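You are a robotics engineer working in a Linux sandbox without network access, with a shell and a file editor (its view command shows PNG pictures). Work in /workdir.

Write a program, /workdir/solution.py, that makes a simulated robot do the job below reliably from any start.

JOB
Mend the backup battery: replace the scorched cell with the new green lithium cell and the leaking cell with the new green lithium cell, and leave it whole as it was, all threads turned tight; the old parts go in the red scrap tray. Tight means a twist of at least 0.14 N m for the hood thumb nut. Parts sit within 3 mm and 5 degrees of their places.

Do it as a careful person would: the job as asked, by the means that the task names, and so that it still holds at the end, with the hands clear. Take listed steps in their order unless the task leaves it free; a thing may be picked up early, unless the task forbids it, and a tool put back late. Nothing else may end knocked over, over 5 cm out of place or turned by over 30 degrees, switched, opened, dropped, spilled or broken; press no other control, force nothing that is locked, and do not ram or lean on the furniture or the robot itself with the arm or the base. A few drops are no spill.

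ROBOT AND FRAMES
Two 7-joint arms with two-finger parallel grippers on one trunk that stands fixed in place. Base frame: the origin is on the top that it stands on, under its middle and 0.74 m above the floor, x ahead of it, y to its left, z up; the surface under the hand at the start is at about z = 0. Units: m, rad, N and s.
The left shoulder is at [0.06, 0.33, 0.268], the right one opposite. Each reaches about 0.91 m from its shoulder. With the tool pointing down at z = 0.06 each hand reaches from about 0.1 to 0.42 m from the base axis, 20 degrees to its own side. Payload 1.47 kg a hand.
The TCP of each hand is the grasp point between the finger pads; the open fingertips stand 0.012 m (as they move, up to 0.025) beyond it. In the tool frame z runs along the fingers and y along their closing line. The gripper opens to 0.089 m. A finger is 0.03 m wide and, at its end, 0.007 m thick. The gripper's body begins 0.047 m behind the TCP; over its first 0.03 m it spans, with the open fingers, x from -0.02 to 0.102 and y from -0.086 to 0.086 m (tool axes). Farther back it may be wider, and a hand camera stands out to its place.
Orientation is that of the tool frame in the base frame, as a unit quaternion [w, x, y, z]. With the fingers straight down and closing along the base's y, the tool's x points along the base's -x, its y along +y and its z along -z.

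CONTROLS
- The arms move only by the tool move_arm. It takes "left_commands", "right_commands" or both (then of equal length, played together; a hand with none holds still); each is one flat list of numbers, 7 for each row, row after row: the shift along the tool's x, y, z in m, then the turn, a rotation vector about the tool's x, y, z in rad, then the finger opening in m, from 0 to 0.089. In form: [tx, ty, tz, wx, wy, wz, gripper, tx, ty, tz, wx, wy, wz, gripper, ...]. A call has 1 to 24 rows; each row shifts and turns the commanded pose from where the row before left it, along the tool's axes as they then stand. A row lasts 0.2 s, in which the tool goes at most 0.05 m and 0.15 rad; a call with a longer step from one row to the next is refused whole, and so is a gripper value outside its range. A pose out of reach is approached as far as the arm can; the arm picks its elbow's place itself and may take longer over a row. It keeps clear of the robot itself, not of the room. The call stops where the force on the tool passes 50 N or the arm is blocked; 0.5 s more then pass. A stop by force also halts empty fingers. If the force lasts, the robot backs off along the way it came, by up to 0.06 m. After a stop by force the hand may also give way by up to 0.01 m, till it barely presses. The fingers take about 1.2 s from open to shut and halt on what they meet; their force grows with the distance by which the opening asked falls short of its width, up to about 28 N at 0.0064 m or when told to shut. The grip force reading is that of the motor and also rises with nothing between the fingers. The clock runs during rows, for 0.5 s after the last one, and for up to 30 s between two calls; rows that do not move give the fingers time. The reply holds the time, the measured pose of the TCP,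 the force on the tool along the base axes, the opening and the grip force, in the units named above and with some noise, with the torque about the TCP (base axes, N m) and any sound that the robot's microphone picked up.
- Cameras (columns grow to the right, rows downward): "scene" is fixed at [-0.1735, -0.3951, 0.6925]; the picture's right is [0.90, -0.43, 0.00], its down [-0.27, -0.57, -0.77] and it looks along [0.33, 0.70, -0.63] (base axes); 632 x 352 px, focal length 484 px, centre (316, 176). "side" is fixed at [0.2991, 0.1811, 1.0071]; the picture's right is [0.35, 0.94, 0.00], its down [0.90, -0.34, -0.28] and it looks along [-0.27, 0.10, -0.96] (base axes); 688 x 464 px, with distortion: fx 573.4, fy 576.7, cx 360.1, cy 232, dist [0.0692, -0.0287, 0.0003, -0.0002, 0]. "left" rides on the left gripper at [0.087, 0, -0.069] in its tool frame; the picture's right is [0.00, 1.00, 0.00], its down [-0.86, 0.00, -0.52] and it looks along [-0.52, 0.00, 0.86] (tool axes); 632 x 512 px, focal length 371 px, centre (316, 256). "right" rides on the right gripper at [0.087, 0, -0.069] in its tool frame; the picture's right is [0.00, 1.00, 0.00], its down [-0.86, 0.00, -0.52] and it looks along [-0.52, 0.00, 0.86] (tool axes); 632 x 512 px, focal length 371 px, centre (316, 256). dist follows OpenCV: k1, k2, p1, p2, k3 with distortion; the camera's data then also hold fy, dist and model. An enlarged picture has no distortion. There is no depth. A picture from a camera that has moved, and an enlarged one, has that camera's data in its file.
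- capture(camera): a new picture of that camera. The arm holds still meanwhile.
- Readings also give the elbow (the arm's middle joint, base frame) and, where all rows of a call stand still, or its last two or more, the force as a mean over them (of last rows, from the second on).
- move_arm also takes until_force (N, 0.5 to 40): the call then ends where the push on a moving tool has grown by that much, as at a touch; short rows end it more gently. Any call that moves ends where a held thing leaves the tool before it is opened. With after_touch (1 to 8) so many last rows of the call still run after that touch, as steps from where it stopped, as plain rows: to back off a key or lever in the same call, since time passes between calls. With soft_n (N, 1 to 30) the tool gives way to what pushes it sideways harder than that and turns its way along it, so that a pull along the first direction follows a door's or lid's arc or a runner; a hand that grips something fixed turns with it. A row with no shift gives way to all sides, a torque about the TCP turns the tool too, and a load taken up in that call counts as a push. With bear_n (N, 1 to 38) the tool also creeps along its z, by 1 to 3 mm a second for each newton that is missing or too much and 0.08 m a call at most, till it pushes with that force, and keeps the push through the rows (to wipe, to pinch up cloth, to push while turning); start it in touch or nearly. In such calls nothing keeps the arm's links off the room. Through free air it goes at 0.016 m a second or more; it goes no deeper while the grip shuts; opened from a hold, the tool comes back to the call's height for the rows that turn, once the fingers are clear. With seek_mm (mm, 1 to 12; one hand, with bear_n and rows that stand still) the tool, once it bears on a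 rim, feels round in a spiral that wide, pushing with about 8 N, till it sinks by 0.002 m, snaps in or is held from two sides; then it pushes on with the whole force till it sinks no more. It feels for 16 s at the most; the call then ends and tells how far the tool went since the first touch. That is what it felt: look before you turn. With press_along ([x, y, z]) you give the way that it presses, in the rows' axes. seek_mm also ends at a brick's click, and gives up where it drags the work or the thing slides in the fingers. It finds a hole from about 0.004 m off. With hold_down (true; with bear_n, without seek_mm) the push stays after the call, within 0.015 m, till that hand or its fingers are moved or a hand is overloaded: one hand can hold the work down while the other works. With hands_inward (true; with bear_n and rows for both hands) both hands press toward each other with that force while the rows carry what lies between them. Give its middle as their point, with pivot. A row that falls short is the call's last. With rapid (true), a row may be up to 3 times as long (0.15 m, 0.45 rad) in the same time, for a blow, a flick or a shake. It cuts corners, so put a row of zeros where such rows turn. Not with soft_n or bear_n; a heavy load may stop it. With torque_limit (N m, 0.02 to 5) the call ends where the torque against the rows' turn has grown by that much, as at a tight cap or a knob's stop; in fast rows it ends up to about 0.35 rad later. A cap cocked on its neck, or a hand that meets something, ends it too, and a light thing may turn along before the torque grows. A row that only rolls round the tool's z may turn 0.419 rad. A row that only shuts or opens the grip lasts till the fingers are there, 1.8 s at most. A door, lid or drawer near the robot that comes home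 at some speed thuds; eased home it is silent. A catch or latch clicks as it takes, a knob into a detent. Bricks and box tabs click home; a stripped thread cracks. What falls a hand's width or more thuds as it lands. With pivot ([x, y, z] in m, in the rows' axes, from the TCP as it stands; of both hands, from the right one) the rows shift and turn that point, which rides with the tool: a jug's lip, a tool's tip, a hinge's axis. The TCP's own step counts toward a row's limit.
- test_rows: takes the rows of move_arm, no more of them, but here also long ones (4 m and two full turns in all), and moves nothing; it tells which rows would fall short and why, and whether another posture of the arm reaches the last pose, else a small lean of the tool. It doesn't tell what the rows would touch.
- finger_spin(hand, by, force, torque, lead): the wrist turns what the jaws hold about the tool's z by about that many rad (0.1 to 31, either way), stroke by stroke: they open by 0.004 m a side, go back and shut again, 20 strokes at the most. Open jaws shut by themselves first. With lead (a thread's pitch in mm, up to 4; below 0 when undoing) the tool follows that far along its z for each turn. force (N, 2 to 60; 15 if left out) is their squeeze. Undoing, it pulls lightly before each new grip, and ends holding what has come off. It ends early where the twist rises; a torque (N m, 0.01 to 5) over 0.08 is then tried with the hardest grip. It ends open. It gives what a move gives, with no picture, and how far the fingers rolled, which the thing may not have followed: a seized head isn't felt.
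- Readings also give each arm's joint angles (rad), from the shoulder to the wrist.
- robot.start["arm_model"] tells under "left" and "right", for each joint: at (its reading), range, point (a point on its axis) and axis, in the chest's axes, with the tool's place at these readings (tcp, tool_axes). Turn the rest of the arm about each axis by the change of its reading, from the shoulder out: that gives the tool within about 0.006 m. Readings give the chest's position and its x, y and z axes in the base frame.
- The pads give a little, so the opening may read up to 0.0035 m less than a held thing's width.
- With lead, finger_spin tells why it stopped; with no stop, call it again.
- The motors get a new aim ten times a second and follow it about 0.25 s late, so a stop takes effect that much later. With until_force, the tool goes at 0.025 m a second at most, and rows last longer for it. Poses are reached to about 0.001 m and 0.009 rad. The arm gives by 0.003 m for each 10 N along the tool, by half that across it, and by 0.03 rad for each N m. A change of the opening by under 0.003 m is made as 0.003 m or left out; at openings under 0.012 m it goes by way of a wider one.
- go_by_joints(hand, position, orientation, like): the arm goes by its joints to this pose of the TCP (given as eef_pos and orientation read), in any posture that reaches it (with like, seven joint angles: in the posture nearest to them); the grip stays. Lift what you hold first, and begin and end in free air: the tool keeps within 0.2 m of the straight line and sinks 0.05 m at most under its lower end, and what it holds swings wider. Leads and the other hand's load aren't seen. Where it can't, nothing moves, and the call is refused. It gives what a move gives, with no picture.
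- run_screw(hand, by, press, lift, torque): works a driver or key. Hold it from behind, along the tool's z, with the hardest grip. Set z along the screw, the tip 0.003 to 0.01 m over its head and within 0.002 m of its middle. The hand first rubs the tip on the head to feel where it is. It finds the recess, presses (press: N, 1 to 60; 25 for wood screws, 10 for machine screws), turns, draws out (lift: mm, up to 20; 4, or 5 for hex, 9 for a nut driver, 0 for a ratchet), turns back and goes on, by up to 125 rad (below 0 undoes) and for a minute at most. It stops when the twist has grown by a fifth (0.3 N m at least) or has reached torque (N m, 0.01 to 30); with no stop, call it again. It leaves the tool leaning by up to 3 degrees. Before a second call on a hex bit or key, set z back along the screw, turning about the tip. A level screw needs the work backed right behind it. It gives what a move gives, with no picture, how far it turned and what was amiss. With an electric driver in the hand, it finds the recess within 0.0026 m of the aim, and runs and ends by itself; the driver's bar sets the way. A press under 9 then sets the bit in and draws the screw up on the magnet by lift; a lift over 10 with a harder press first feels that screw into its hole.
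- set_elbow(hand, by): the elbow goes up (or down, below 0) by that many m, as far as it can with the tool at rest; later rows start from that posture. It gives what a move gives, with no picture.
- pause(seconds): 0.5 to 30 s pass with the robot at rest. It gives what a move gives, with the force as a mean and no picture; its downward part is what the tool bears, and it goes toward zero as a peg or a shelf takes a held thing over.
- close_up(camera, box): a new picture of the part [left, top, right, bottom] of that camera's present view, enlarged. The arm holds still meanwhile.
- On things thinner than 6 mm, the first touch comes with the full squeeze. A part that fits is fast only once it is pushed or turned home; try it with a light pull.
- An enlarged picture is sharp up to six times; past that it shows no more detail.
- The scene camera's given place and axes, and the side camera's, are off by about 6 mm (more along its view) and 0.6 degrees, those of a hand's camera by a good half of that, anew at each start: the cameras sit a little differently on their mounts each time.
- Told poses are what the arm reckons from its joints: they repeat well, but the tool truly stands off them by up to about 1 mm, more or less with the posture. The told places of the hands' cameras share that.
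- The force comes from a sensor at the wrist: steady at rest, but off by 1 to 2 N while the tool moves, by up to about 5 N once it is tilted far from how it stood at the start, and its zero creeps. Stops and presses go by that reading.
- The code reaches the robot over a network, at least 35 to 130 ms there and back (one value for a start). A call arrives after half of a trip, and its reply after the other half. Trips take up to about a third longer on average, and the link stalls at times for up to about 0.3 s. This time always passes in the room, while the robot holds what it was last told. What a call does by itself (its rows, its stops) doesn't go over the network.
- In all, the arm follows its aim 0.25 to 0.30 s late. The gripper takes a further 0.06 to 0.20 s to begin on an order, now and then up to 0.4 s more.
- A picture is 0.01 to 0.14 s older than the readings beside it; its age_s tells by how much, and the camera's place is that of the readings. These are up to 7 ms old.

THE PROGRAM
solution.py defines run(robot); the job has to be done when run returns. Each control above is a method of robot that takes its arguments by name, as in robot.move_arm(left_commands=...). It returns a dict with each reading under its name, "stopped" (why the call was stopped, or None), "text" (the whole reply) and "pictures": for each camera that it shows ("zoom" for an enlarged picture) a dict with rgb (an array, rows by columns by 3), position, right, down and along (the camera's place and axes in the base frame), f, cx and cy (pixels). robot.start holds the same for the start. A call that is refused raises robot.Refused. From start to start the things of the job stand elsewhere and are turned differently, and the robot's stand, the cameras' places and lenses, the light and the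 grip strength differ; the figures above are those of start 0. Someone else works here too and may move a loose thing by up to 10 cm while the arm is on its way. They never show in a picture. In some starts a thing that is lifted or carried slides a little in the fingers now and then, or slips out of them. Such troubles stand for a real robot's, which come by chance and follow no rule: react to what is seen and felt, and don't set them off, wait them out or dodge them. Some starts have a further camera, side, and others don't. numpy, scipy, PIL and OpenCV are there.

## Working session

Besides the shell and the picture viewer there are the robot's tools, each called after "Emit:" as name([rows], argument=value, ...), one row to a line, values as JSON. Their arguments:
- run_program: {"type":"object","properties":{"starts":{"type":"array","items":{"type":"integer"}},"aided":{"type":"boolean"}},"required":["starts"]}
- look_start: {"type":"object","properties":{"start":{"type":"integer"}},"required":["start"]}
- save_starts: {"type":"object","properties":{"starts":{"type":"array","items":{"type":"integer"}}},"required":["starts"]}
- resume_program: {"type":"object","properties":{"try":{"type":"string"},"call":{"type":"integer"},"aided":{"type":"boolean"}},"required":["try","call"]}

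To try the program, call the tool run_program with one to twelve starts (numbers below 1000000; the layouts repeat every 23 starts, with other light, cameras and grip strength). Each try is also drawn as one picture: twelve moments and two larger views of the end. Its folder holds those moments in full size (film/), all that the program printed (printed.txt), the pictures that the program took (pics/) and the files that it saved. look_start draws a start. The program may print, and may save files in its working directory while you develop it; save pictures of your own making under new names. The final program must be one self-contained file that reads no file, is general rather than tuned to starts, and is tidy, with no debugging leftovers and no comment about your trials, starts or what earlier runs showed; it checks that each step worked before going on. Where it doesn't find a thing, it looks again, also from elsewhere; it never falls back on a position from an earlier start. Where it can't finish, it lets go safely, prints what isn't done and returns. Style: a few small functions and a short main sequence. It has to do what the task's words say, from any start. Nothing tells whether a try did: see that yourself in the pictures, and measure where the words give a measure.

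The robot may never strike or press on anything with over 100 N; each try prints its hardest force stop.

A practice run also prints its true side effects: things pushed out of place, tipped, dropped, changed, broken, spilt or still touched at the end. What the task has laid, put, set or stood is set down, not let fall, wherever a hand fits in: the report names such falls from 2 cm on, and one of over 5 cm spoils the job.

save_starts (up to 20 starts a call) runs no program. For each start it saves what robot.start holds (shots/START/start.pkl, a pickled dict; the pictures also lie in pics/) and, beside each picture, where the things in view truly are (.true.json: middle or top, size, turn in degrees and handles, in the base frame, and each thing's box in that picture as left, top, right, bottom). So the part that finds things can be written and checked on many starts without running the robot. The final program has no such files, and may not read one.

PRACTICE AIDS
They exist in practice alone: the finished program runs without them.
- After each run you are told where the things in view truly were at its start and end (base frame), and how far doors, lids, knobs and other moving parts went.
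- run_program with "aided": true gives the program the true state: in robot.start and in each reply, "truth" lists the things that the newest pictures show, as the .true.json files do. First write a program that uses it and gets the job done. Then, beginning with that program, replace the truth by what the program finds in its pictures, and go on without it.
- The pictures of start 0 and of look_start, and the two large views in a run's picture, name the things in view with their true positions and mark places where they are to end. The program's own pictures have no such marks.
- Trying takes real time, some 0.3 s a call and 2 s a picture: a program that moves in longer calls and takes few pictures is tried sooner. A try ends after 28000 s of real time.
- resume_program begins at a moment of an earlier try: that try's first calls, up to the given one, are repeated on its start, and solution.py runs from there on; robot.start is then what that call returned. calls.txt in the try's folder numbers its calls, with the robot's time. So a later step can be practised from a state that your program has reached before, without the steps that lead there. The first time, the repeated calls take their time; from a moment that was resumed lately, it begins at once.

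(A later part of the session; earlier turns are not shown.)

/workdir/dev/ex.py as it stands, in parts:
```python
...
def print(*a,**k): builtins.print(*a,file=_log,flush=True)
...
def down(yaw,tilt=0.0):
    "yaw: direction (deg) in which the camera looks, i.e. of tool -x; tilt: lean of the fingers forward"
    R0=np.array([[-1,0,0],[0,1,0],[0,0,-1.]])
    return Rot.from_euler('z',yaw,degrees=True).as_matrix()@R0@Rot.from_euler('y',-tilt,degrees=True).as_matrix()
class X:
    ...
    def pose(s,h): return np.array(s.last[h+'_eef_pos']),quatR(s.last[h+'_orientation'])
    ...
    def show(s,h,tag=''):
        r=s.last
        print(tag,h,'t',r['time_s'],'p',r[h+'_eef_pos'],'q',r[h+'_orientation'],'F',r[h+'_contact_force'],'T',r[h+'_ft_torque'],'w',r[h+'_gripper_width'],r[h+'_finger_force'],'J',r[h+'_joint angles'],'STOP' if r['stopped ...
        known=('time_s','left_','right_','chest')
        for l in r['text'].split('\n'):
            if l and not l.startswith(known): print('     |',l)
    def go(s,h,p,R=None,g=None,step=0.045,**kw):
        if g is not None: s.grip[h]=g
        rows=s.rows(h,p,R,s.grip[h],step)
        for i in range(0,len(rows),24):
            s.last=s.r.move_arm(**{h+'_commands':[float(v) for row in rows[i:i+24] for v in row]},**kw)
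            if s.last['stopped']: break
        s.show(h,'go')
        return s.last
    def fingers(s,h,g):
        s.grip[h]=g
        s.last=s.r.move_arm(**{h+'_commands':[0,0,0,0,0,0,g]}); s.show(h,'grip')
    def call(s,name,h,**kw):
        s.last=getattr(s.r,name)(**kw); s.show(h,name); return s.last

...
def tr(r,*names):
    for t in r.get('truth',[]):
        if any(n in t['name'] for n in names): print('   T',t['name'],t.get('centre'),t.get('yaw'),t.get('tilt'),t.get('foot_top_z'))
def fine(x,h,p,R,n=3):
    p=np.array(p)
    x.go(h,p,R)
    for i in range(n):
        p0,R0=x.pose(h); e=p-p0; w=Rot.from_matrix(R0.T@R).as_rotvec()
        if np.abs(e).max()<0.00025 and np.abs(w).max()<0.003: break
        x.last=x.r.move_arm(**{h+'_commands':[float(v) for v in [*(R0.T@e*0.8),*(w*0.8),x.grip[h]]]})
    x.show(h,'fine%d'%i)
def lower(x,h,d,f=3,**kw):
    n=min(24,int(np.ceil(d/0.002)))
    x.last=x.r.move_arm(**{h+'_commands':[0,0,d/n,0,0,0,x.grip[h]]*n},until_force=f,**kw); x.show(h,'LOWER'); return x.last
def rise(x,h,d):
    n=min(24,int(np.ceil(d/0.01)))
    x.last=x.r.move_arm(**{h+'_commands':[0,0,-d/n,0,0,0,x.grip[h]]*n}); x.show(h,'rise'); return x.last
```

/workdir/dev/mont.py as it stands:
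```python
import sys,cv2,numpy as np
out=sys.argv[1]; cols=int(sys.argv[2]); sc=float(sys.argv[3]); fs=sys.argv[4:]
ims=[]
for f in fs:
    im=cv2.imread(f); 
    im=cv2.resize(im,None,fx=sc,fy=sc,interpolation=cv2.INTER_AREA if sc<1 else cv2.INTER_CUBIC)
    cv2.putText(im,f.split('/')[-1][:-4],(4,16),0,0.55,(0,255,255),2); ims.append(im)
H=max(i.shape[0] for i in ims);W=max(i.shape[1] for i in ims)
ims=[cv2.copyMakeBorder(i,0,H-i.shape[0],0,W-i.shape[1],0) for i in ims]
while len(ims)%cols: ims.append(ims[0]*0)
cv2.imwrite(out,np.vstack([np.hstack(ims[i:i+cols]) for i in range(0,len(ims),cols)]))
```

```bash
cd /workdir; R=$(ls -d /workdir/runs/* | tail -1); grep -v "joints allow\|| stopped" $R/log.txt | grep -v "^grip\|0.007\] -\|roll -3\|roll 0.0" | sed 's/ left t//; s/ w 0.* J / J /; s/stopped in row//; s/; the comm.*//' | tr -d ',' | cut -c1-250;  tail -1 $R/calls.txt
```

```text
roll 3.6 (1.7s) 747.4 p [0.2701 0.273 0.1286] q [0.001 0.979 -0.202 -0.001] F [-0.2 0.2 -0.1] T [-0.05 -0.03 -0.02] J [0.991 -1.105 -0.784 2.96 -0.728 1.237 0.449] STOP  7 (left hand): the torque grew by the amount asked
   T backup battery base [0.27 0.203 0.054] -96.0 0 [0.0 0.107]
   T hood thumb nut [0.264 0.275 0.102] -136.0 1 [0.096 0.109]
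pause 749.4 p [0.2698 0.273 0.1284] q [0.002 0.976 -0.218 0.0] F [-0.4 0.1 -0.1] T [-0.04 -0.06 -0.01] J [0.995 -1.11 -0.789 2.96 -0.733 1.241 0.417]  
pause 751.3 p [0.2698 0.2731 0.1282] q [0.002 0.971 -0.239 0.0] F [-0.4 0.2 -0.1] T [-0.05 -0.06 -0.01] J [1.0 -1.115 -0.794 2.96 -0.738 1.244 0.379]  
pause 753.3 p [0.2699 0.2731 0.1287] q [0.001 0.966 -0.259 -0.001] F [-0.4 0.2 -0.3] T [-0.05 -0.05 -0.02] J [1.007 -1.119 -0.798 2.957 -0.742 1.251 0.344]  
pause 755.2 p [0.2699 0.2732 0.1285] q [0.002 0.961 -0.277 0.0] F [-0.4 0.3 -0.1] T [-0.06 -0.06 -0.02] J [1.012 -1.122 -0.803 2.957 -0.747 1.255 0.309]  
pause 757.1 p [0.2699 0.2733 0.1283] q [0.002 0.955 -0.297 -0.001] F [-0.4 0.2 -0.2] T [-0.05 -0.05 -0.02] J [1.018 -1.127 -0.808 2.957 -0.754 1.258 0.272]  
pause 759.0 p [0.2698 0.2734 0.129] q [0.001 0.948 -0.318 -0.001] F [-0.5 0.2 -0.1] T [-0.04 -0.07 -0.02] J [1.023 -1.134 -0.812 2.955 -0.756 1.267 0.234]  
pause 760.9 p [0.2701 0.2729 0.1289] q [0.0 0.942 -0.336 -0.001] F [-0.1 2.6 0.1] T [0.01 -0.06 0.0] J [1.044 -1.143 -0.824 2.951 -0.771 1.279 0.211]  
pause 762.9 p [0.27 0.2731 0.1288] q [-0.001 0.935 -0.354 -0.002] F [-0.9 1.7 0.2] T [0.0 -0.02 0.0] J [1.047 -1.148 -0.827 2.95 -0.775 1.285 0.176]  
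   T backup battery base [0.27 0.203 0.054] -96.0 0 [0.0 0.107]
   T hood thumb nut [0.265 0.277 0.103] -154.0 1 [0.096 0.109]
335 762.9 s capture
```

```bash
cd /workdir; R=runs/014_start10; sed -n '314,320p' $R/calls.txt; head -3 $R/log.txt; grep "move_arm left t 730" runs/013_start10/log.txt | sed 's/.* J /J /'; python3 dev/mont.py /tmp/a.png 3 0.8 $(ls runs/013_start10/pics/*left.png | tail -1) $(ls $R/pics/*left.png | tail -2)
```

```text
314 734.0 s capture
315 745.4 s move_arm
316 745.5 s capture
317 747.4 s move_arm
318 747.5 s capture
319 748.3 s move_arm
320 749.4 s pause
roll 3.6 (1.7s) left t 747.4 p [0.2701, 0.273, 0.1286] q [0.001, 0.979, -0.202, -0.001] F [-0.2, 0.2, -0.1] T [-0.05, -0.03, -0.02] w 0.0204 28.4 J [0.991, -1.105, -0.784, 2.96, -0.728, 1.237, 0.449] STOP stopped in row 7 (left hand): the torque grew by the amount asked; the commanded pose is now the measured one
     | left joints allow a turn about the tool's z of: [4.014, -4.014]
     | stopped in row 7 (left hand): the torque grew by the amount asked; the commanded pose is now the measured one
J [0.641, -0.901, -0.435, 3.0, -0.396, 1.028, 2.164] STOP stopped in row 3 (left hand): it sank and bears again, or is held from two sides; the commanded pose is now the measured one
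```

View /tmp/a.png

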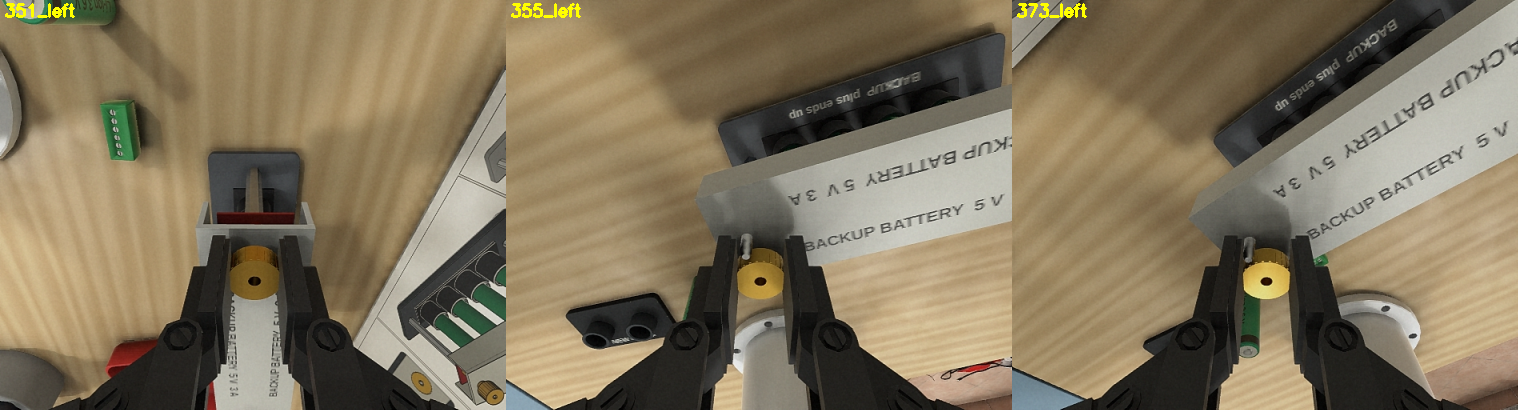

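```bash
cd /workdir; cat > solution.py <<'E'
import sys,os
sys.path.insert(0,'/workdir/dev')
from ex import *
def run(robot):
    x=X(robot); L='left'; x.grip[L]=0.0
    def roll(a,g,lead=0,step=0.4,**kw):
        n=int(np.ceil(abs(a)/step)); t=time.time()
        x.last=robot.move_arm(left_commands=[0,0,lead*a/n/6.283,0,0,a/n,g]*n,**kw); x.show(L,'roll %.1f (%.1fs)'%(a,time.time()-t)); return x.last
    rise(x,L,0.02)
    for k in range(4):
        r=robot.capture(camera=L); b=[t for t in r['truth'] if 'base' in t['name']][0]; tr(r,'base','nut')
        n=[t for t in r['truth'] if 'nut' in t['name'] and t['centre'][2]>0.05][0]
        a=np.radians(b['yaw']); c=np.array(b['centre'][:2])-0.074*np.array([np.cos(a),np.sin(a)])+x.pose(L)[0][:2]-n['centre'][:2]
        fine(x,L,[*c,0.139],down(271))
        lower(x,L,0.02,5)
        if x.pose(L)[0][2]<0.129: break
        rise(x,L,0.006)
    for k in range(14):
        r=roll(3.6,0.0,0.0008,torque_limit=0.1)
        if k%3==0 or r['stopped']: tr(robot.capture(camera=L),'nut','base')
        if r['stopped']: break
        x.fingers(L,0.03); roll(-3.6,0.03); x.fingers(L,0.0)
    for k in range(8):
        roll(0.04,0.0); x.call('pause',L,seconds=0.5)
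    tr(robot.capture(camera=L),'nut','base')
E
```

```text
(no output)
```

Emit:
resume_program(try="013_start10", call=316, aided=true)

```text
start 10: the program ran to its end; ended at 821 s after 66 calls; force stops 0; side effects: bb nut0 is still touched; picture: runs/015_start10/film.png
truly, at the start (base frame, m): backup battery base middle [0.278, 0.198, 0.054], turned -88.0 degrees; green lithium cell middle [0.276, 0.243, 0.043], turned -88.0 degrees; green lithium cell middle [0.232, 0.414, 0.033], turned 15.0 degrees; green lithium cell middle [0.279, 0.183, 0.043], turned -88.0 degrees; green lithium cell middle [0.183, 0.368, 0.033], turned 21.0 degrees; red contact board middle [0.278, 0.198, 0.083], turned -88.0 degrees; grey battery hood middle [0.278, 0.198, 0.082], turned -88.0 degrees; hood thumb nut middle [0.275, 0.272, 0.1], turned -88.0 degrees; hood thumb nut middle [0.281, 0.124, 0.1], turned -88.0 degrees; scorched cell middle [0.277, 0.213, 0.043], turned -88.0 degrees; leaking cell middle [0.28, 0.153, 0.043], turned -88.0 degrees; red scrap tray top [0.197, 0.024, 0.004], turned 101.0 degrees; blue cloth middle [0.43, 0.525, 0.022], its own corners [[0.35, 0.565, 0.009], [0.375, 0.535, 0.001], [0.477, 0.426, 0.001], [0.423, 0.607, 0.006]], 21% lying open; battery leaflet middle [0.491, 0.161, 0.133], turned -98.0 degrees; new cell holder middle [0.166, 0.469, 0.01], turned -98.0 degrees; teal t-shirt middle [0.479, -0.183, 0.035], its own corners (two of the hem, then the upper outer ends) [[0.56, -0.187, 0.002], [0.484, -0.206, 0.001], [0.463, -0.084, 0.001], [0.54, -0.256, 0.003]], the middle of its top edge [0.387, -0.13, 0.002], 17% lying open
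truly, at the end (base frame, m): backup battery base middle [0.263, 0.22, 0.054], turned -92.0 degrees; green lithium cell middle [0.264, 0.265, 0.043], turned -90.0 degrees; green lithium cell middle [0.262, 0.175, 0.043], turned 14.0 degrees; green lithium cell middle [0.263, 0.205, 0.043], turned -95.0 degrees; green lithium cell middle [0.183, 0.368, 0.033], turned 21.0 degrees; red contact board middle [0.264, 0.22, 0.083], turned -92.0 degrees; grey battery hood middle [0.263, 0.22, 0.083], turned -92.0 degrees; hood thumb nut middle [0.265, 0.294, 0.105], turned -32.0 degrees; hood thumb nut middle [0.33, 0.04, 0.007], turned -47.0 degrees; scorched cell middle [0.263, 0.235, 0.043], turned -90.0 degrees; leaking cell middle [0.197, 0.043, 0.037], turned -139.0 degrees; red scrap tray top [0.197, 0.024, 0.004], turned 101.0 degrees; six pole terminal middle [0.188, 0.302, 0.011], turned -92.0 degrees; new cell holder middle [0.166, 0.469, 0.01], turned -98.0 degrees; battery leaflet middle [0.491, 0.161, 0.133], turned -98.0 degrees; red scrap tray middle [0.197, 0.024, 0.014], turned -79.0 degrees
```

```bash
cd /workdir; R=$(ls -d /workdir/runs/* | tail -1); grep -v "joints allow\|| stopped" $R/log.txt | grep -v "^grip\|0.007\] -\|roll -3\|roll 0.0\|^go\|^rise\|^fine" | sed 's/ left t//; s/ w 0.* J / J /; s/stopped in row//; s/; the comm.*//; s/backup battery//' | tr -d ',' | cut -c1-220;  tail -1 $R/calls.txt
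```

```text
   T  base [0.266 0.204 0.054] -92.0 0 [0.0 0.107]
   T hood thumb nut [0.269 0.266 0.121] -22.0 1 [0.114 0.127]
LOWER 751.8 p [0.2687 0.2848 0.1313] q [0.002 0.699 0.715 0.001] F [-1.1 0.2 0.8] T [-0.04 -0.01 -0.02] J [0.56 -0.944 -0.398 3.007 -0.367 1.065 2.096] STOP  5 (left hand): the force on the tool changed by as much as was
   T  base [0.267 0.205 0.054] -92.0 0 [0.0 0.107]
   T hood thumb nut [0.27 0.278 0.112] -21.0 1 [0.105 0.118]
LOWER 758.6 p [0.2689 0.2855 0.1313] q [-0.001 0.701 0.713 0.001] F [-0.6 0.2 0.4] T [-0.09 -0.07 -0.02] J [0.559 -0.935 -0.394 3.002 -0.365 1.065 2.086] STOP  5 (left hand): the force on the tool changed by as much as w
   T  base [0.266 0.207 0.054] -92.0 0 [0.0 0.107]
   T hood thumb nut [0.269 0.28 0.111] -22.0 1 [0.105 0.118]
LOWER 764.7 p [0.2691 0.2868 0.1313] q [-0.001 0.698 0.716 0.002] F [-0.2 0.1 0.8] T [-0.06 0.0 -0.02] J [0.546 -0.935 -0.384 3.004 -0.36 1.065 2.086] STOP  6 (left hand): the force on the tool changed by as much as was 
   T  base [0.266 0.208 0.054] -92.0 0 [0.0 0.107]
   T hood thumb nut [0.269 0.281 0.112] -21.0 1 [0.105 0.118]
LOWER 770.8 p [0.269 0.2889 0.1313] q [0.0 0.701 0.713 -0.001] F [-0.4 0.1 0.8] T [-0.07 -0.03 -0.02] J [0.536 -0.939 -0.393 3.004 -0.356 1.068 2.061] STOP  6 (left hand): the force on the tool changed by as much as was 
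roll 3.6 (2.2s) 774.3 p [0.2682 0.2884 0.1357] q [0.0 -0.534 0.846 0.003] F [-2.7 -0.4 0.8] T [-0.08 0.05 0.0] J [1.206 -1.433 -0.948 2.916 -0.934 1.571 -0.993]  
   T  base [0.266 0.22 0.055] -91.0 3 [0.0 0.11]
   T hood thumb nut [0.271 0.294 0.11] 132.0 1 [0.103 0.116]
roll 3.6 (1.2s) 781.7 p [0.2695 0.2894 0.1361] q [0.0 -0.531 0.848 -0.001] F [-1.6 0.5 3.4] T [-0.05 -0.03 0.01] J [1.199 -1.443 -0.951 2.916 -0.941 1.573 -1.005]  
roll 3.6 (1.3s) 790.2 p [0.2701 0.2893 0.1363] q [-0.001 -0.532 0.847 0.0] F [-0.9 0.2 3.0] T [-0.01 -0.01 0.01] J [1.204 -1.436 -0.955 2.911 -0.939 1.571 -1.002]  
roll 3.6 (1.5s) 798.0 p [0.2694 0.289 0.1359] q [-0.001 -0.532 0.847 0.001] F [-1.9 0.6 4.4] T [-0.04 -0.01 -0.03] J [1.204 -1.438 -0.951 2.915 -0.939 1.573 -0.998]  
   T  base [0.263 0.22 0.054] -91.0 0 [0.0 0.107]
   T hood thumb nut [0.265 0.294 0.105] -164.0 0 [0.099 0.112]
roll 3.6 (1.0s) 805.3 p [0.2696 0.2891 0.1361] q [-0.002 0.943 0.331 -0.001] F [-0.5 0.4 1.2] T [-0.04 -0.05 -0.01] J [0.737 -1.018 -0.585 2.974 -0.539 1.166 1.314] STOP  3 (left hand): the held thing left the tool
   T  base [0.263 0.22 0.054] -92.0 0 [0.0 0.107]
   T hood thumb nut [0.265 0.294 0.105] -32.0 0 [0.099 0.112]
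pause 807.3 p [0.2695 0.2891 0.1361] q [-0.002 0.95 0.311 -0.001] F [-0.4 0.2 0.3] T [-0.06 -0.06 -0.01] J [0.744 -1.023 -0.592 2.974 -0.546 1.169 1.276]  
pause 809.2 p [0.2695 0.2891 0.1361] q [-0.002 0.955 0.295 -0.001] F [-0.1 0.2 0.2] T [-0.05 -0.02 -0.01] J [0.75 -1.026 -0.597 2.972 -0.552 1.173 1.246]  
pause 811.1 p [0.2695 0.2892 0.1361] q [-0.003 0.962 0.274 -0.001] F [-0.2 0.2 0.2] T [-0.05 -0.03 -0.01] J [0.757 -1.03 -0.604 2.972 -0.559 1.176 1.21]  
pause 813.1 p [0.2695 0.2892 0.1362] q [-0.004 0.967 0.255 0.0] F [-0.3 0.1 0.2] T [-0.06 -0.05 -0.02] J [0.763 -1.033 -0.609 2.972 -0.565 1.18 1.176]  
pause 815.0 p [0.2695 0.2892 0.1362] q [-0.004 0.972 0.237 0.0] F [-0.1 0.2 0.3] T [-0.07 -0.01 -0.02] J [0.77 -1.037 -0.614 2.971 -0.571 1.183 1.143]  
pause 816.9 p [0.2695 0.2893 0.1362] q [-0.004 0.976 0.216 0.0] F [-0.2 0.1 0.1] T [-0.03 -0.04 -0.02] J [0.775 -1.04 -0.621 2.971 -0.578 1.187 1.105]  
pause 818.8 p [0.2695 0.2892 0.1362] q [-0.003 0.98 0.199 0.0] F [-0.2 0.1 0.1] T [-0.04 -0.01 -0.02] J [0.782 -1.044 -0.627 2.971 -0.583 1.19 1.075]  
pause 820.7 p [0.2695 0.2893 0.1362] q [-0.003 0.984 0.176 0.0] F [-0.2 0.2 0.2] T [-0.07 -0.02 -0.01] J [0.789 -1.049 -0.632 2.971 -0.59 1.194 1.037]  
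   T  base [0.263 0.22 0.054] -92.0 0 [0.0 0.107]
   T hood thumb nut [0.265 0.294 0.105] -32.0 0 [0.099 0.112]
382 820.8 s capture
```

```bash
cd /workdir; cat > solution.py <<'E'
import sys,os
sys.path.insert(0,'/workdir/dev')
from ex import *
def run(robot):
    x=X(robot); L='left'
    def roll(a,g,lead=0,step=0.4,**kw):
        n=int(np.ceil(abs(a)/step)); t=time.time()
        x.last=robot.move_arm(left_commands=[0,0,lead*a/n/6.283,0,0,a/n,g]*n,**kw); x.show(L,'roll %.2f (%.1fs)'%(a,time.time()-t)); return x.last
    x.go('right',[0.3,-0.15,0.37],down(0))
    x.go(L,[0.32,0.36,0.30],down(-40))
    x.go(L,[0.281,0.124,0.2],down(-180),0.03)
    x.go(L,[0.281,0.124,0.2],down(-270),0.03)
    fine(x,L,[0.281,0.124,0.121],down(-270))
    x.fingers(L,0)
    for k in range(6):
        roll(-0.03,0.0)
    roll(-3,0,0.0008); tr(robot.capture(camera=L),'nut','base')
    for k in range(2):
        x.fingers(L,0.03); roll(3.1,0.03); x.fingers(L,0.0); roll(-3.1,0.0,0.0008)
    tr(robot.capture(camera=L),'nut','base')
    for k in range(5):
        r=roll(3.0,0.0,0.0008,torque_limit=0.08)
        if r['stopped']: break
        x.fingers(L,0.03); roll(-3.0,0.03); x.fingers(L,0.0)
    tr(robot.capture(camera=L),'nut','base')
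    for k in range(8):
        roll(0.04,0.0)
    tr(robot.capture(camera=L),'nut','base')
    x.fingers(L,0.03)
    x.call('finger_spin',L,hand=L,by=3,force=25,lead=0.8,torque=0.22)
    tr(robot.capture(camera=L),'nut','base')
    x.go(L,[0.281,0.124,0.2],None,0.03)
E
```

```text
(no output)
```

Emit:
run_program(starts=[10], aided=true)

```text
start 10: the program ran to its end; ended at 85 s after 53 calls; force stops 0; side effects: none; picture: runs/016_start10/film.png
truly, at the start (base frame, m): backup battery base middle [0.278, 0.198, 0.054], turned -88.0 degrees; green lithium cell middle [0.276, 0.243, 0.043], turned -88.0 degrees; green lithium cell middle [0.232, 0.414, 0.033], turned 15.0 degrees; green lithium cell middle [0.279, 0.183, 0.043], turned -88.0 degrees; green lithium cell middle [0.183, 0.368, 0.033], turned 21.0 degrees; red contact board middle [0.278, 0.198, 0.083], turned -88.0 degrees; grey battery hood middle [0.278, 0.198, 0.082], turned -88.0 degrees; hood thumb nut middle [0.275, 0.272, 0.1], turned -88.0 degrees; hood thumb nut middle [0.281, 0.124, 0.1], turned -88.0 degrees; scorched cell middle [0.277, 0.213, 0.043], turned -88.0 degrees; leaking cell middle [0.28, 0.153, 0.043], turned -88.0 degrees; red scrap tray top [0.197, 0.024, 0.004], turned 101.0 degrees; blue cloth middle [0.43, 0.525, 0.022], its own corners [[0.35, 0.565, 0.009], [0.375, 0.535, 0.001], [0.477, 0.426, 0.001], [0.423, 0.607, 0.006]], 21% lying open; battery leaflet middle [0.491, 0.161, 0.133], turned -98.0 degrees; new cell holder middle [0.166, 0.469, 0.01], turned -98.0 degrees; teal t-shirt middle [0.479, -0.183, 0.035], its own corners (two of the hem, then the upper outer ends) [[0.56, -0.187, 0.002], [0.484, -0.206, 0.001], [0.463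, -0.084, 0.001], [0.54, -0.256, 0.003]], the middle of its top edge [0.387, -0.13, 0.002], 17% lying open
truly, at the end (base frame, m): backup battery base middle [0.278, 0.198, 0.054], turned -88.0 degrees; green lithium cell middle [0.276, 0.243, 0.043], turned -88.0 degrees; green lithium cell middle [0.232, 0.414, 0.033], turned 15.0 degrees; green lithium cell middle [0.279, 0.183, 0.043], turned -88.0 degrees; green lithium cell middle [0.183, 0.368, 0.033], turned 21.0 degrees; red contact board middle [0.278, 0.198, 0.083], turned -88.0 degrees; grey battery hood middle [0.278, 0.198, 0.082], turned -88.0 degrees; hood thumb nut middle [0.275, 0.272, 0.1], turned -88.0 degrees; hood thumb nut middle [0.281, 0.124, 0.1], turned -127.0 degrees; scorched cell middle [0.277, 0.213, 0.043], turned -88.0 degrees; leaking cell middle [0.28, 0.153, 0.043], turned -88.0 degrees; red scrap tray top [0.197, 0.024, 0.004], turned 101.0 degrees; red scrap tray middle [0.197, 0.024, 0.014], turned -79.0 degrees; battery leaflet middle [0.491, 0.161, 0.133], turned -98.0 degrees; six pole terminal middle [0.188, 0.302, 0.011], turned -92.0 degrees; relay box middle [0.228, -0.198, 0.013], turned -90.0 degrees
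```

```bash
cd /workdir; R=$(ls -d /workdir/runs/* | tail -1); grep -v "joints allow\|| stopped" $R/log.txt | grep -v "^grip\|0.007\] -\|^go\|^rise\|^fine\|, 0.27[0-9], 0.1" | sed 's/ left t//; s/ w 0.* J \[[^]]*\]//; s/stopped in row//; s/; the comm.*//; s/backup battery//' | tr -d ',' | cut -c1-220;  tail -1 $R/calls.txt
```

```text
roll -0.03 (0.7s) 17.1 p [0.2821 0.1239 0.1207] q [0.001 0.717 -0.697 -0.001] F [-0.2 -0.8 -0.9] T [0.04 0.01 -0.07]  
roll -0.03 (0.6s) 18.0 p [0.2821 0.1238 0.1205] q [0.0 0.727 -0.687 -0.001] F [-0.2 -0.9 -1.1] T [0.0 -0.04 -0.05]  
roll -0.03 (0.6s) 18.8 p [0.282 0.124 0.1209] q [0.001 0.738 -0.675 -0.001] F [0.3 0.0 -2.4] T [-0.09 -0.06 -0.04]  
roll -0.03 (0.9s) 19.6 p [0.282 0.1238 0.1206] q [0.0 0.747 -0.665 0.0] F [0.1 -0.8 -1.3] T [0.03 -0.04 -0.04]  
roll -0.03 (0.6s) 20.5 p [0.2819 0.1241 0.121] q [0.0 0.756 -0.654 0.001] F [0.2 -0.3 -2.3] T [-0.06 -0.04 -0.04]  
roll -0.03 (0.6s) 21.3 p [0.2819 0.1238 0.1206] q [-0.001 0.768 -0.641 -0.001] F [-0.2 -0.8 -1.2] T [0.02 -0.02 -0.02]  
roll -3.00 (2.1s) 23.6 p [0.2819 0.1235 0.1208] q [-0.001 0.691 0.722 -0.002] F [0.0 0.2 0.0] T [-0.03 -0.04 0.01]  
   T  base [0.278 0.198 0.054] -87.0 0 [0.0 0.107]
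   T hood thumb nut [0.282 0.124 0.101] 95.0 0 [0.094 0.107]
roll 3.10 (0.9s) 27.9 p [0.2816 0.1238 0.1207] q [-0.001 0.734 -0.679 -0.001] F [-0.1 0.1 0.1] T [-0.02 -0.02 0.0]  
roll -3.10 (2.3s) 31.6 p [0.2819 0.1237 0.121] q [0.0 0.694 0.72 -0.002] F [0.0 0.1 0.5] T [-0.03 -0.03 0.01]  
roll 3.10 (0.6s) 35.0 p [0.2817 0.124 0.1208] q [-0.002 0.734 -0.679 -0.002] F [0.0 0.1 0.2] T [0.0 0.0 -0.01]  
roll -3.10 (2.3s) 38.5 p [0.2818 0.1236 0.1213] q [-0.001 0.693 0.721 -0.002] F [0.4 0.2 0.7] T [-0.03 -0.03 0.02]  
   T  base [0.278 0.198 0.054] -87.0 0 [0.0 0.107]
   T hood thumb nut [0.282 0.124 0.102] 90.0 0 [0.095 0.108]
roll 3.00 (2.2s) 40.9 p [0.2817 0.1239 0.1208] q [0.0 0.767 -0.641 -0.002] F [-0.1 0.5 0.1] T [0.03 -0.13 -0.03]  
roll -3.00 (0.7s) 44.3 p [0.2817 0.1238 0.121] q [-0.003 0.691 0.723 -0.001] F [-0.1 0.2 0.1] T [-0.04 -0.02 -0.01]  
roll 3.00 (2.9s) 48.8 p [0.2817 0.1236 0.1205] q [-0.001 0.767 -0.641 -0.001] F [-0.4 -0.2 0.1] T [-0.01 -0.02 -0.02]  
roll -3.00 (0.8s) 52.1 p [0.2817 0.1235 0.1206] q [-0.001 0.692 0.722 -0.001] F [-0.1 0.2 0.0] T [-0.03 -0.02 0.0]  
roll 3.00 (2.6s) 56.5 p [0.281 0.1239 0.1205] q [0.0 0.767 -0.642 -0.002] F [0.3 -0.1 -1.7] T [-0.02 -0.06 -0.04]  
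roll -3.00 (0.6s) 60.9 p [0.2817 0.124 0.1211] q [-0.003 0.693 0.721 -0.001] F [0.1 0.3 -0.2] T [-0.05 0.01 -0.01]  
roll 3.00 (1.2s) 63.4 p [0.2815 0.1237 0.1209] q [-0.002 0.897 0.442 -0.002] F [-0.8 0.2 0.5] T [-0.07 -0.01 -0.06] STOP  4 (left hand): the torque grew by the amount asked
   T  base [0.278 0.198 0.054] -88.0 0 [0.0 0.107]
   T hood thumb nut [0.281 0.124 0.1] -104.0 0 [0.094 0.107]
roll 0.04 (0.9s) 64.3 p [0.2815 0.1237 0.1209] q [-0.002 0.903 0.429 -0.002] F [0.2 0.5 -0.1] T [-0.11 -0.01 0.14]  
roll 0.04 (0.7s) 65.1 p [0.2815 0.1237 0.1209] q [-0.002 0.912 0.409 -0.003] F [-0.7 0.1 0.4] T [-0.02 -0.05 0.1]  
roll 0.04 (0.7s) 66.0 p [0.2815 0.1237 0.1209] q [-0.002 0.92 0.392 -0.003] F [-0.8 0.2 0.8] T [-0.01 -0.07 0.15]  
roll 0.04 (0.7s) 66.8 p [0.2815 0.1237 0.1209] q [-0.002 0.927 0.374 -0.003] F [-0.3 0.3 0.5] T [0.03 0.0 0.07]  
roll 0.04 (0.8s) 67.7 p [0.2814 0.1237 0.1209] q [-0.002 0.935 0.353 -0.003] F [0.2 0.2 0.0] T [-0.05 -0.02 0.2]  
roll 0.04 (0.8s) 68.5 p [0.2814 0.1237 0.1209] q [-0.002 0.941 0.337 -0.002] F [0.2 -0.3 0.0] T [-0.08 0.0 0.23]  
roll 0.04 (0.7s) 69.3 p [0.2814 0.1237 0.1209] q [-0.002 0.948 0.318 -0.002] F [0.0 0.2 0.2] T [-0.06 0.01 0.21]  
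roll 0.04 (0.8s) 70.2 p [0.2814 0.1237 0.1209] q [-0.002 0.955 0.298 -0.002] F [-0.3 0.1 0.5] T [0.03 0.01 0.18]  
   T  base [0.278 0.198 0.054] -88.0 0 [0.0 0.107]
   T hood thumb nut [0.281 0.124 0.1] -121.0 0 [0.094 0.107]
finger_spin 83.6 p [0.2815 0.1237 0.1203] q [-0.001 0.963 0.27 -0.002] F [-0.1 0.2 0.0] T [-0.04 -0.02 -0.01] STOP the twist at the wrist rose to the torque asked for
     | fingers rolled: 0.017
     | strokes: 2
   T  base [0.278 0.198 0.054] -88.0 0 [0.0 0.107]
   T hood thumb nut [0.281 0.124 0.1] -127.0 0 [0.094 0.107]
53 84.7 s move_arm
```

```bash
cd /workdir; cat > solution.py <<'E'
import sys,os
sys.path.insert(0,'/workdir/dev')
from ex import *
def run(robot):
    x=X(robot); H='right'
    b=[t for t in robot.start['truth'] if 'base' in t['name']][0]
    c=np.array(b['centre'][:2]); a=np.radians(b['yaw']); u=np.array([np.cos(a),np.sin(a)])
    x.go(H,[0.33,-0.1,0.37],down(-30))
    x.go('left',[0.33,0.55,0.38],down(-20))
    def test(h,poses,g):
        p0,R0=x.pose(h); rows=[]
        for p,R in poses:
            rows+=[*(R0.T@(np.array(p)-p0)),*Rot.from_matrix(R0.T@R).as_rotvec(),g]; p0,R0=np.array(p),R
        t=robot.test_rows(**{h+'_commands':[float(v) for v in rows]})['text']
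        return 'ok' if 'every row' in t else ('A' if 'another posture of the arm reaches' in t else 'N')+('b' if "robot's body" in t else 'o' if 'other arm' in t else 'j')
    x.go(H,[0.27,0.05,0.3],down(-110),0.03)
    for park in ([0.25,0.72,0.38],[0.0,0.74,0.38]):
        x.go('left',park,down(0))
        robot.capture(camera='side'); robot.capture(camera='scene')
        for name,s,z in (('nutA',-0.074,0.121),('nutB',0.074,0.121),('scor',-0.015,0.078),('leak',0.045,0.078),('mid',0,0.098)):
            p=c+s*u; out=[]
            for yaw in (range(-260,41,30) if 'nut' in name else (b['yaw'],b['yaw']+180)):
                out.append('%d:%s'%(yaw,test(H,[([0.27,0.05,0.25],down((yaw-110)/2)),([0.25,0.08,0.22],down(yaw)),([*p,0.2],down(yaw)),([*p,z],down(yaw))],0.03)))
            print(park,name,p.round(3),' '.join(out))
    for p,yaw in (([0.27,0.05,0.25],-160),([0.22,0.0,0.15],-180),([0.25,0.3,0.2],-180)):
        x.go(H,p,down(yaw),0.089); robot.capture(camera=H)
    robot.close_up(camera='scene',box=[150,50,480,300])
E
```

```text
(no output)
```

Emit:
run_program(starts=[21,9], aided=true)

```text
start 21: the program ran to its end; ended at 23 s after 72 calls; force stops 0; side effects: none; picture: runs/017_start21/film.png
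truly, at the start (base frame, m): backup battery base middle [0.111, 0.162, 0.054], turned -81.0 degrees; green lithium cell middle [0.104, 0.207, 0.043], turned -81.0 degrees; green lithium cell middle [0.226, 0.397, 0.033], turned 171.0 degrees; green lithium cell middle [0.113, 0.147, 0.043], turned -81.0 degrees; green lithium cell middle [0.227, 0.279, 0.033], turned 66.0 degrees; red contact board middle [0.111, 0.162, 0.083], turned -81.0 degrees; grey battery hood middle [0.111, 0.162, 0.082], turned -81.0 degrees; hood thumb nut middle [0.1, 0.235, 0.1], turned -81.0 degrees; hood thumb nut middle [0.122, 0.089, 0.1], turned -81.0 degrees; scorched cell middle [0.109, 0.177, 0.043], turned -81.0 degrees; leaking cell middle [0.118, 0.118, 0.043], turned -81.0 degrees; red scrap tray top [0.221, -0.12, 0.004], turned 152.0 degrees; battery leaflet middle [0.448, 0.078, 0.133], turned -85.0 degrees; blue cloth middle [0.43, 0.425, 0.022], its own corners [[0.35, 0.465, 0.009], [0.375, 0.435, 0.001], [0.477, 0.326, 0.001], [0.423, 0.507, 0.006]], 21% lying open; red scrap tray middle [0.221, -0.12, 0.014], turned -28.0 degrees; six pole terminal middle [0.188, 0.202, 0.011], turned -92.0 degrees
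truly, at the end (base frame, m): backup battery base middle [0.111, 0.162, 0.054], turned -81.0 degrees; green lithium cell middle [0.104, 0.207, 0.043], turned -81.0 degrees; green lithium cell middle [0.226, 0.397, 0.033], turned 171.0 degrees; green lithium cell middle [0.113, 0.147, 0.043], turned -81.0 degrees; green lithium cell middle [0.227, 0.279, 0.033], turned 66.0 degrees; red contact board middle [0.111, 0.162, 0.083], turned -81.0 degrees; grey battery hood middle [0.111, 0.162, 0.082], turned -81.0 degrees; hood thumb nut middle [0.1, 0.235, 0.1], turned -81.0 degrees; hood thumb nut middle [0.122, 0.089, 0.1], turned -81.0 degrees; scorched cell middle [0.109, 0.177, 0.043], turned -81.0 degrees; leaking cell middle [0.118, 0.118, 0.043], turned -81.0 degrees; red scrap tray top [0.221, -0.12, 0.004], turned 152.0 degrees; six pole terminal middle [0.188, 0.202, 0.011], turned -92.0 degrees; new cell holder middle [0.158, 0.345, 0.01], turned -84.0 degrees; battery leaflet middle [0.448, 0.078, 0.133], turned -85.0 degrees; blue cloth middle [0.43, 0.425, 0.022], its own corners [[0.35, 0.465, 0.009], [0.375, 0.435, 0.001], [0.477, 0.326, 0.001], [0.423, 0.507, 0.006]], 21% lying open

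start 9: the program ran to its end; ended at 23 s after 72 calls; force stops 0; side effects: none; picture: runs/017_start9/film.png
truly, at the start (base frame, m): backup battery base middle [0.083, 0.149, 0.054], turned -106.0 degrees; green lithium cell middle [0.095, 0.193, 0.043], turned -106.0 degrees; green lithium cell middle [0.235, 0.35, 0.033], turned 143.0 degrees; green lithium cell middle [0.079, 0.135, 0.043], turned -106.0 degrees; green lithium cell middle [0.189, 0.41, 0.039], turned -130.0 degrees; grey battery hood middle [0.083, 0.149, 0.082], turned -106.0 degrees; hood thumb nut middle [0.103, 0.221, 0.1], turned -106.0 degrees; hood thumb nut middle [0.063, 0.078, 0.1], turned -106.0 degrees; scorched cell middle [0.087, 0.164, 0.043], turned -106.0 degrees; leaking cell middle [0.071, 0.106, 0.043], turned -106.0 degrees; red scrap tray top [0.268, -0.038, 0.004], turned 68.0 degrees; battery leaflet middle [0.5, 0.107, 0.133], turned -94.0 degrees; blue cloth middle [0.43, 0.475, 0.022], its own corners [[0.35, 0.515, 0.009], [0.375, 0.485, 0.001], [0.477, 0.376, 0.001], [0.423, 0.557, 0.006]], 21% lying open; red scrap tray middle [0.268, -0.038, 0.014], turned -112.0 degrees; teal t-shirt middle [0.479, -0.233, 0.035], its own corners (two of the hem, then the upper outer ends) [[0.56, -0.237, 0.002], [0.484, -0.256, 0.001], [0.463, -0.134, 0.001], [0.54, -0.306, 0.003]], the middle of its top edge [0.387, -0.18, 0.002], 17% lying open; new cell holder middle [0.167, 0.4, 0.01], turned -81.0 degrees
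truly, at the end (base frame, m): backup battery base middle [0.083, 0.149, 0.054], turned -106.0 degrees; green lithium cell middle [0.095, 0.193, 0.043], turned -106.0 degrees; green lithium cell middle [0.235, 0.35, 0.033], turned 143.0 degrees; green lithium cell middle [0.079, 0.135, 0.043], turned -106.0 degrees; green lithium cell middle [0.189, 0.41, 0.039], turned -130.0 degrees; red contact board middle [0.083, 0.149, 0.083], turned -106.0 degrees; grey battery hood middle [0.083, 0.149, 0.082], turned -106.0 degrees; hood thumb nut middle [0.103, 0.221, 0.1], turned -106.0 degrees; hood thumb nut middle [0.063, 0.078, 0.1], turned -106.0 degrees; scorched cell middle [0.087, 0.164, 0.043], turned -106.0 degrees; leaking cell middle [0.071, 0.106, 0.043], turned -106.0 degrees; red scrap tray top [0.268, -0.038, 0.004], turned 68.0 degrees; six pole terminal middle [0.188, 0.252, 0.011], turned -92.0 degrees; new cell holder middle [0.167, 0.4, 0.01], turned -81.0 degrees; blue cloth middle [0.43, 0.475, 0.022], its own corners [[0.35, 0.515, 0.009], [0.375, 0.485, 0.001], [0.477, 0.376, 0.001], [0.423, 0.557, 0.006]], 21% lying open; battery leaflet middle [0.5, 0.107, 0.133], turned -94.0 degrees
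```

```bash
cd /workdir; for R in $(ls -d /workdir/runs/* | tail -2); do echo $R; grep "^\[\|reach" $R/log.txt; done; R=$(ls -d /workdir/runs/*start21 | tail -1); python3 dev/mont.py /tmp/a.png 4 0.7 $(ls $R/pics/*.png | tail -8)
```

```text
/workdir/runs/017_start21
[0.25, 0.72, 0.38] nutA [0.099 0.235] -260:No -230:No -200:No -170:No -140:No -110:No -80:No -50:No -20:No 10:No 40:No
[0.25, 0.72, 0.38] nutB [0.123 0.089] -260:ok -230:ok -200:ok -170:ok -140:ok -110:ok -80:ok -50:ok -20:ok 10:ok 40:ok
[0.25, 0.72, 0.38] scor [0.109 0.177] -81:No 99:Aj
[0.25, 0.72, 0.38] leak [0.118 0.118] -81:ok 99:Aj
[0.25, 0.72, 0.38] mid [0.111 0.162] -81:Ao 99:Aj
[0.0, 0.74, 0.38] nutA [0.099 0.235] -260:No -230:No -200:No -170:No -140:No -110:No -80:No -50:No -20:No 10:No 40:No
[0.0, 0.74, 0.38] nutB [0.123 0.089] -260:ok -230:ok -200:ok -170:ok -140:ok -110:ok -80:ok -50:ok -20:ok 10:ok 40:ok
[0.0, 0.74, 0.38] scor [0.109 0.177] -81:No 99:Aj
[0.0, 0.74, 0.38] leak [0.118 0.118] -81:ok 99:Aj
[0.0, 0.74, 0.38] mid [0.111 0.162] -81:No 99:Aj
     | right hand out of reach, approached as far as the arm can: row 7 (row 7: the arm would meet the other arm; short by 0.044 m and 0.0 rad)
/workdir/runs/017_start9
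[0.25, 0.72, 0.38] nutA [0.103 0.22 ] -260:No -230:No -200:No -170:No -140:No -110:No -80:No -50:No -20:No 10:No 40:No
[0.25, 0.72, 0.38] nutB [0.063 0.078] -260:ok -230:ok -200:ok -170:ok -140:ok -110:ok -80:ok -50:ok -20:ok 10:ok 40:Nb
[0.25, 0.72, 0.38] scor [0.087 0.163] -106:Ao 74:Aj
[0.25, 0.72, 0.38] leak [0.071 0.106] -106:ok 74:ok
[0.25, 0.72, 0.38] mid [0.083 0.149] -106:Ao 74:ok
[0.0, 0.74, 0.38] nutA [0.103 0.22 ] -260:No -230:No -200:No -170:No -140:No -110:No -80:No -50:No -20:No 10:No 40:No
[0.0, 0.74, 0.38] nutB [0.063 0.078] -260:ok -230:ok -200:ok -170:ok -140:ok -110:ok -80:ok -50:ok -20:ok 10:ok 40:Nb
[0.0, 0.74, 0.38] scor [0.087 0.163] -106:Ao 74:Aj
[0.0, 0.74, 0.38] leak [0.071 0.106] -106:ok 74:ok
[0.0, 0.74, 0.38] mid [0.083 0.149] -106:Ao 74:ok
```

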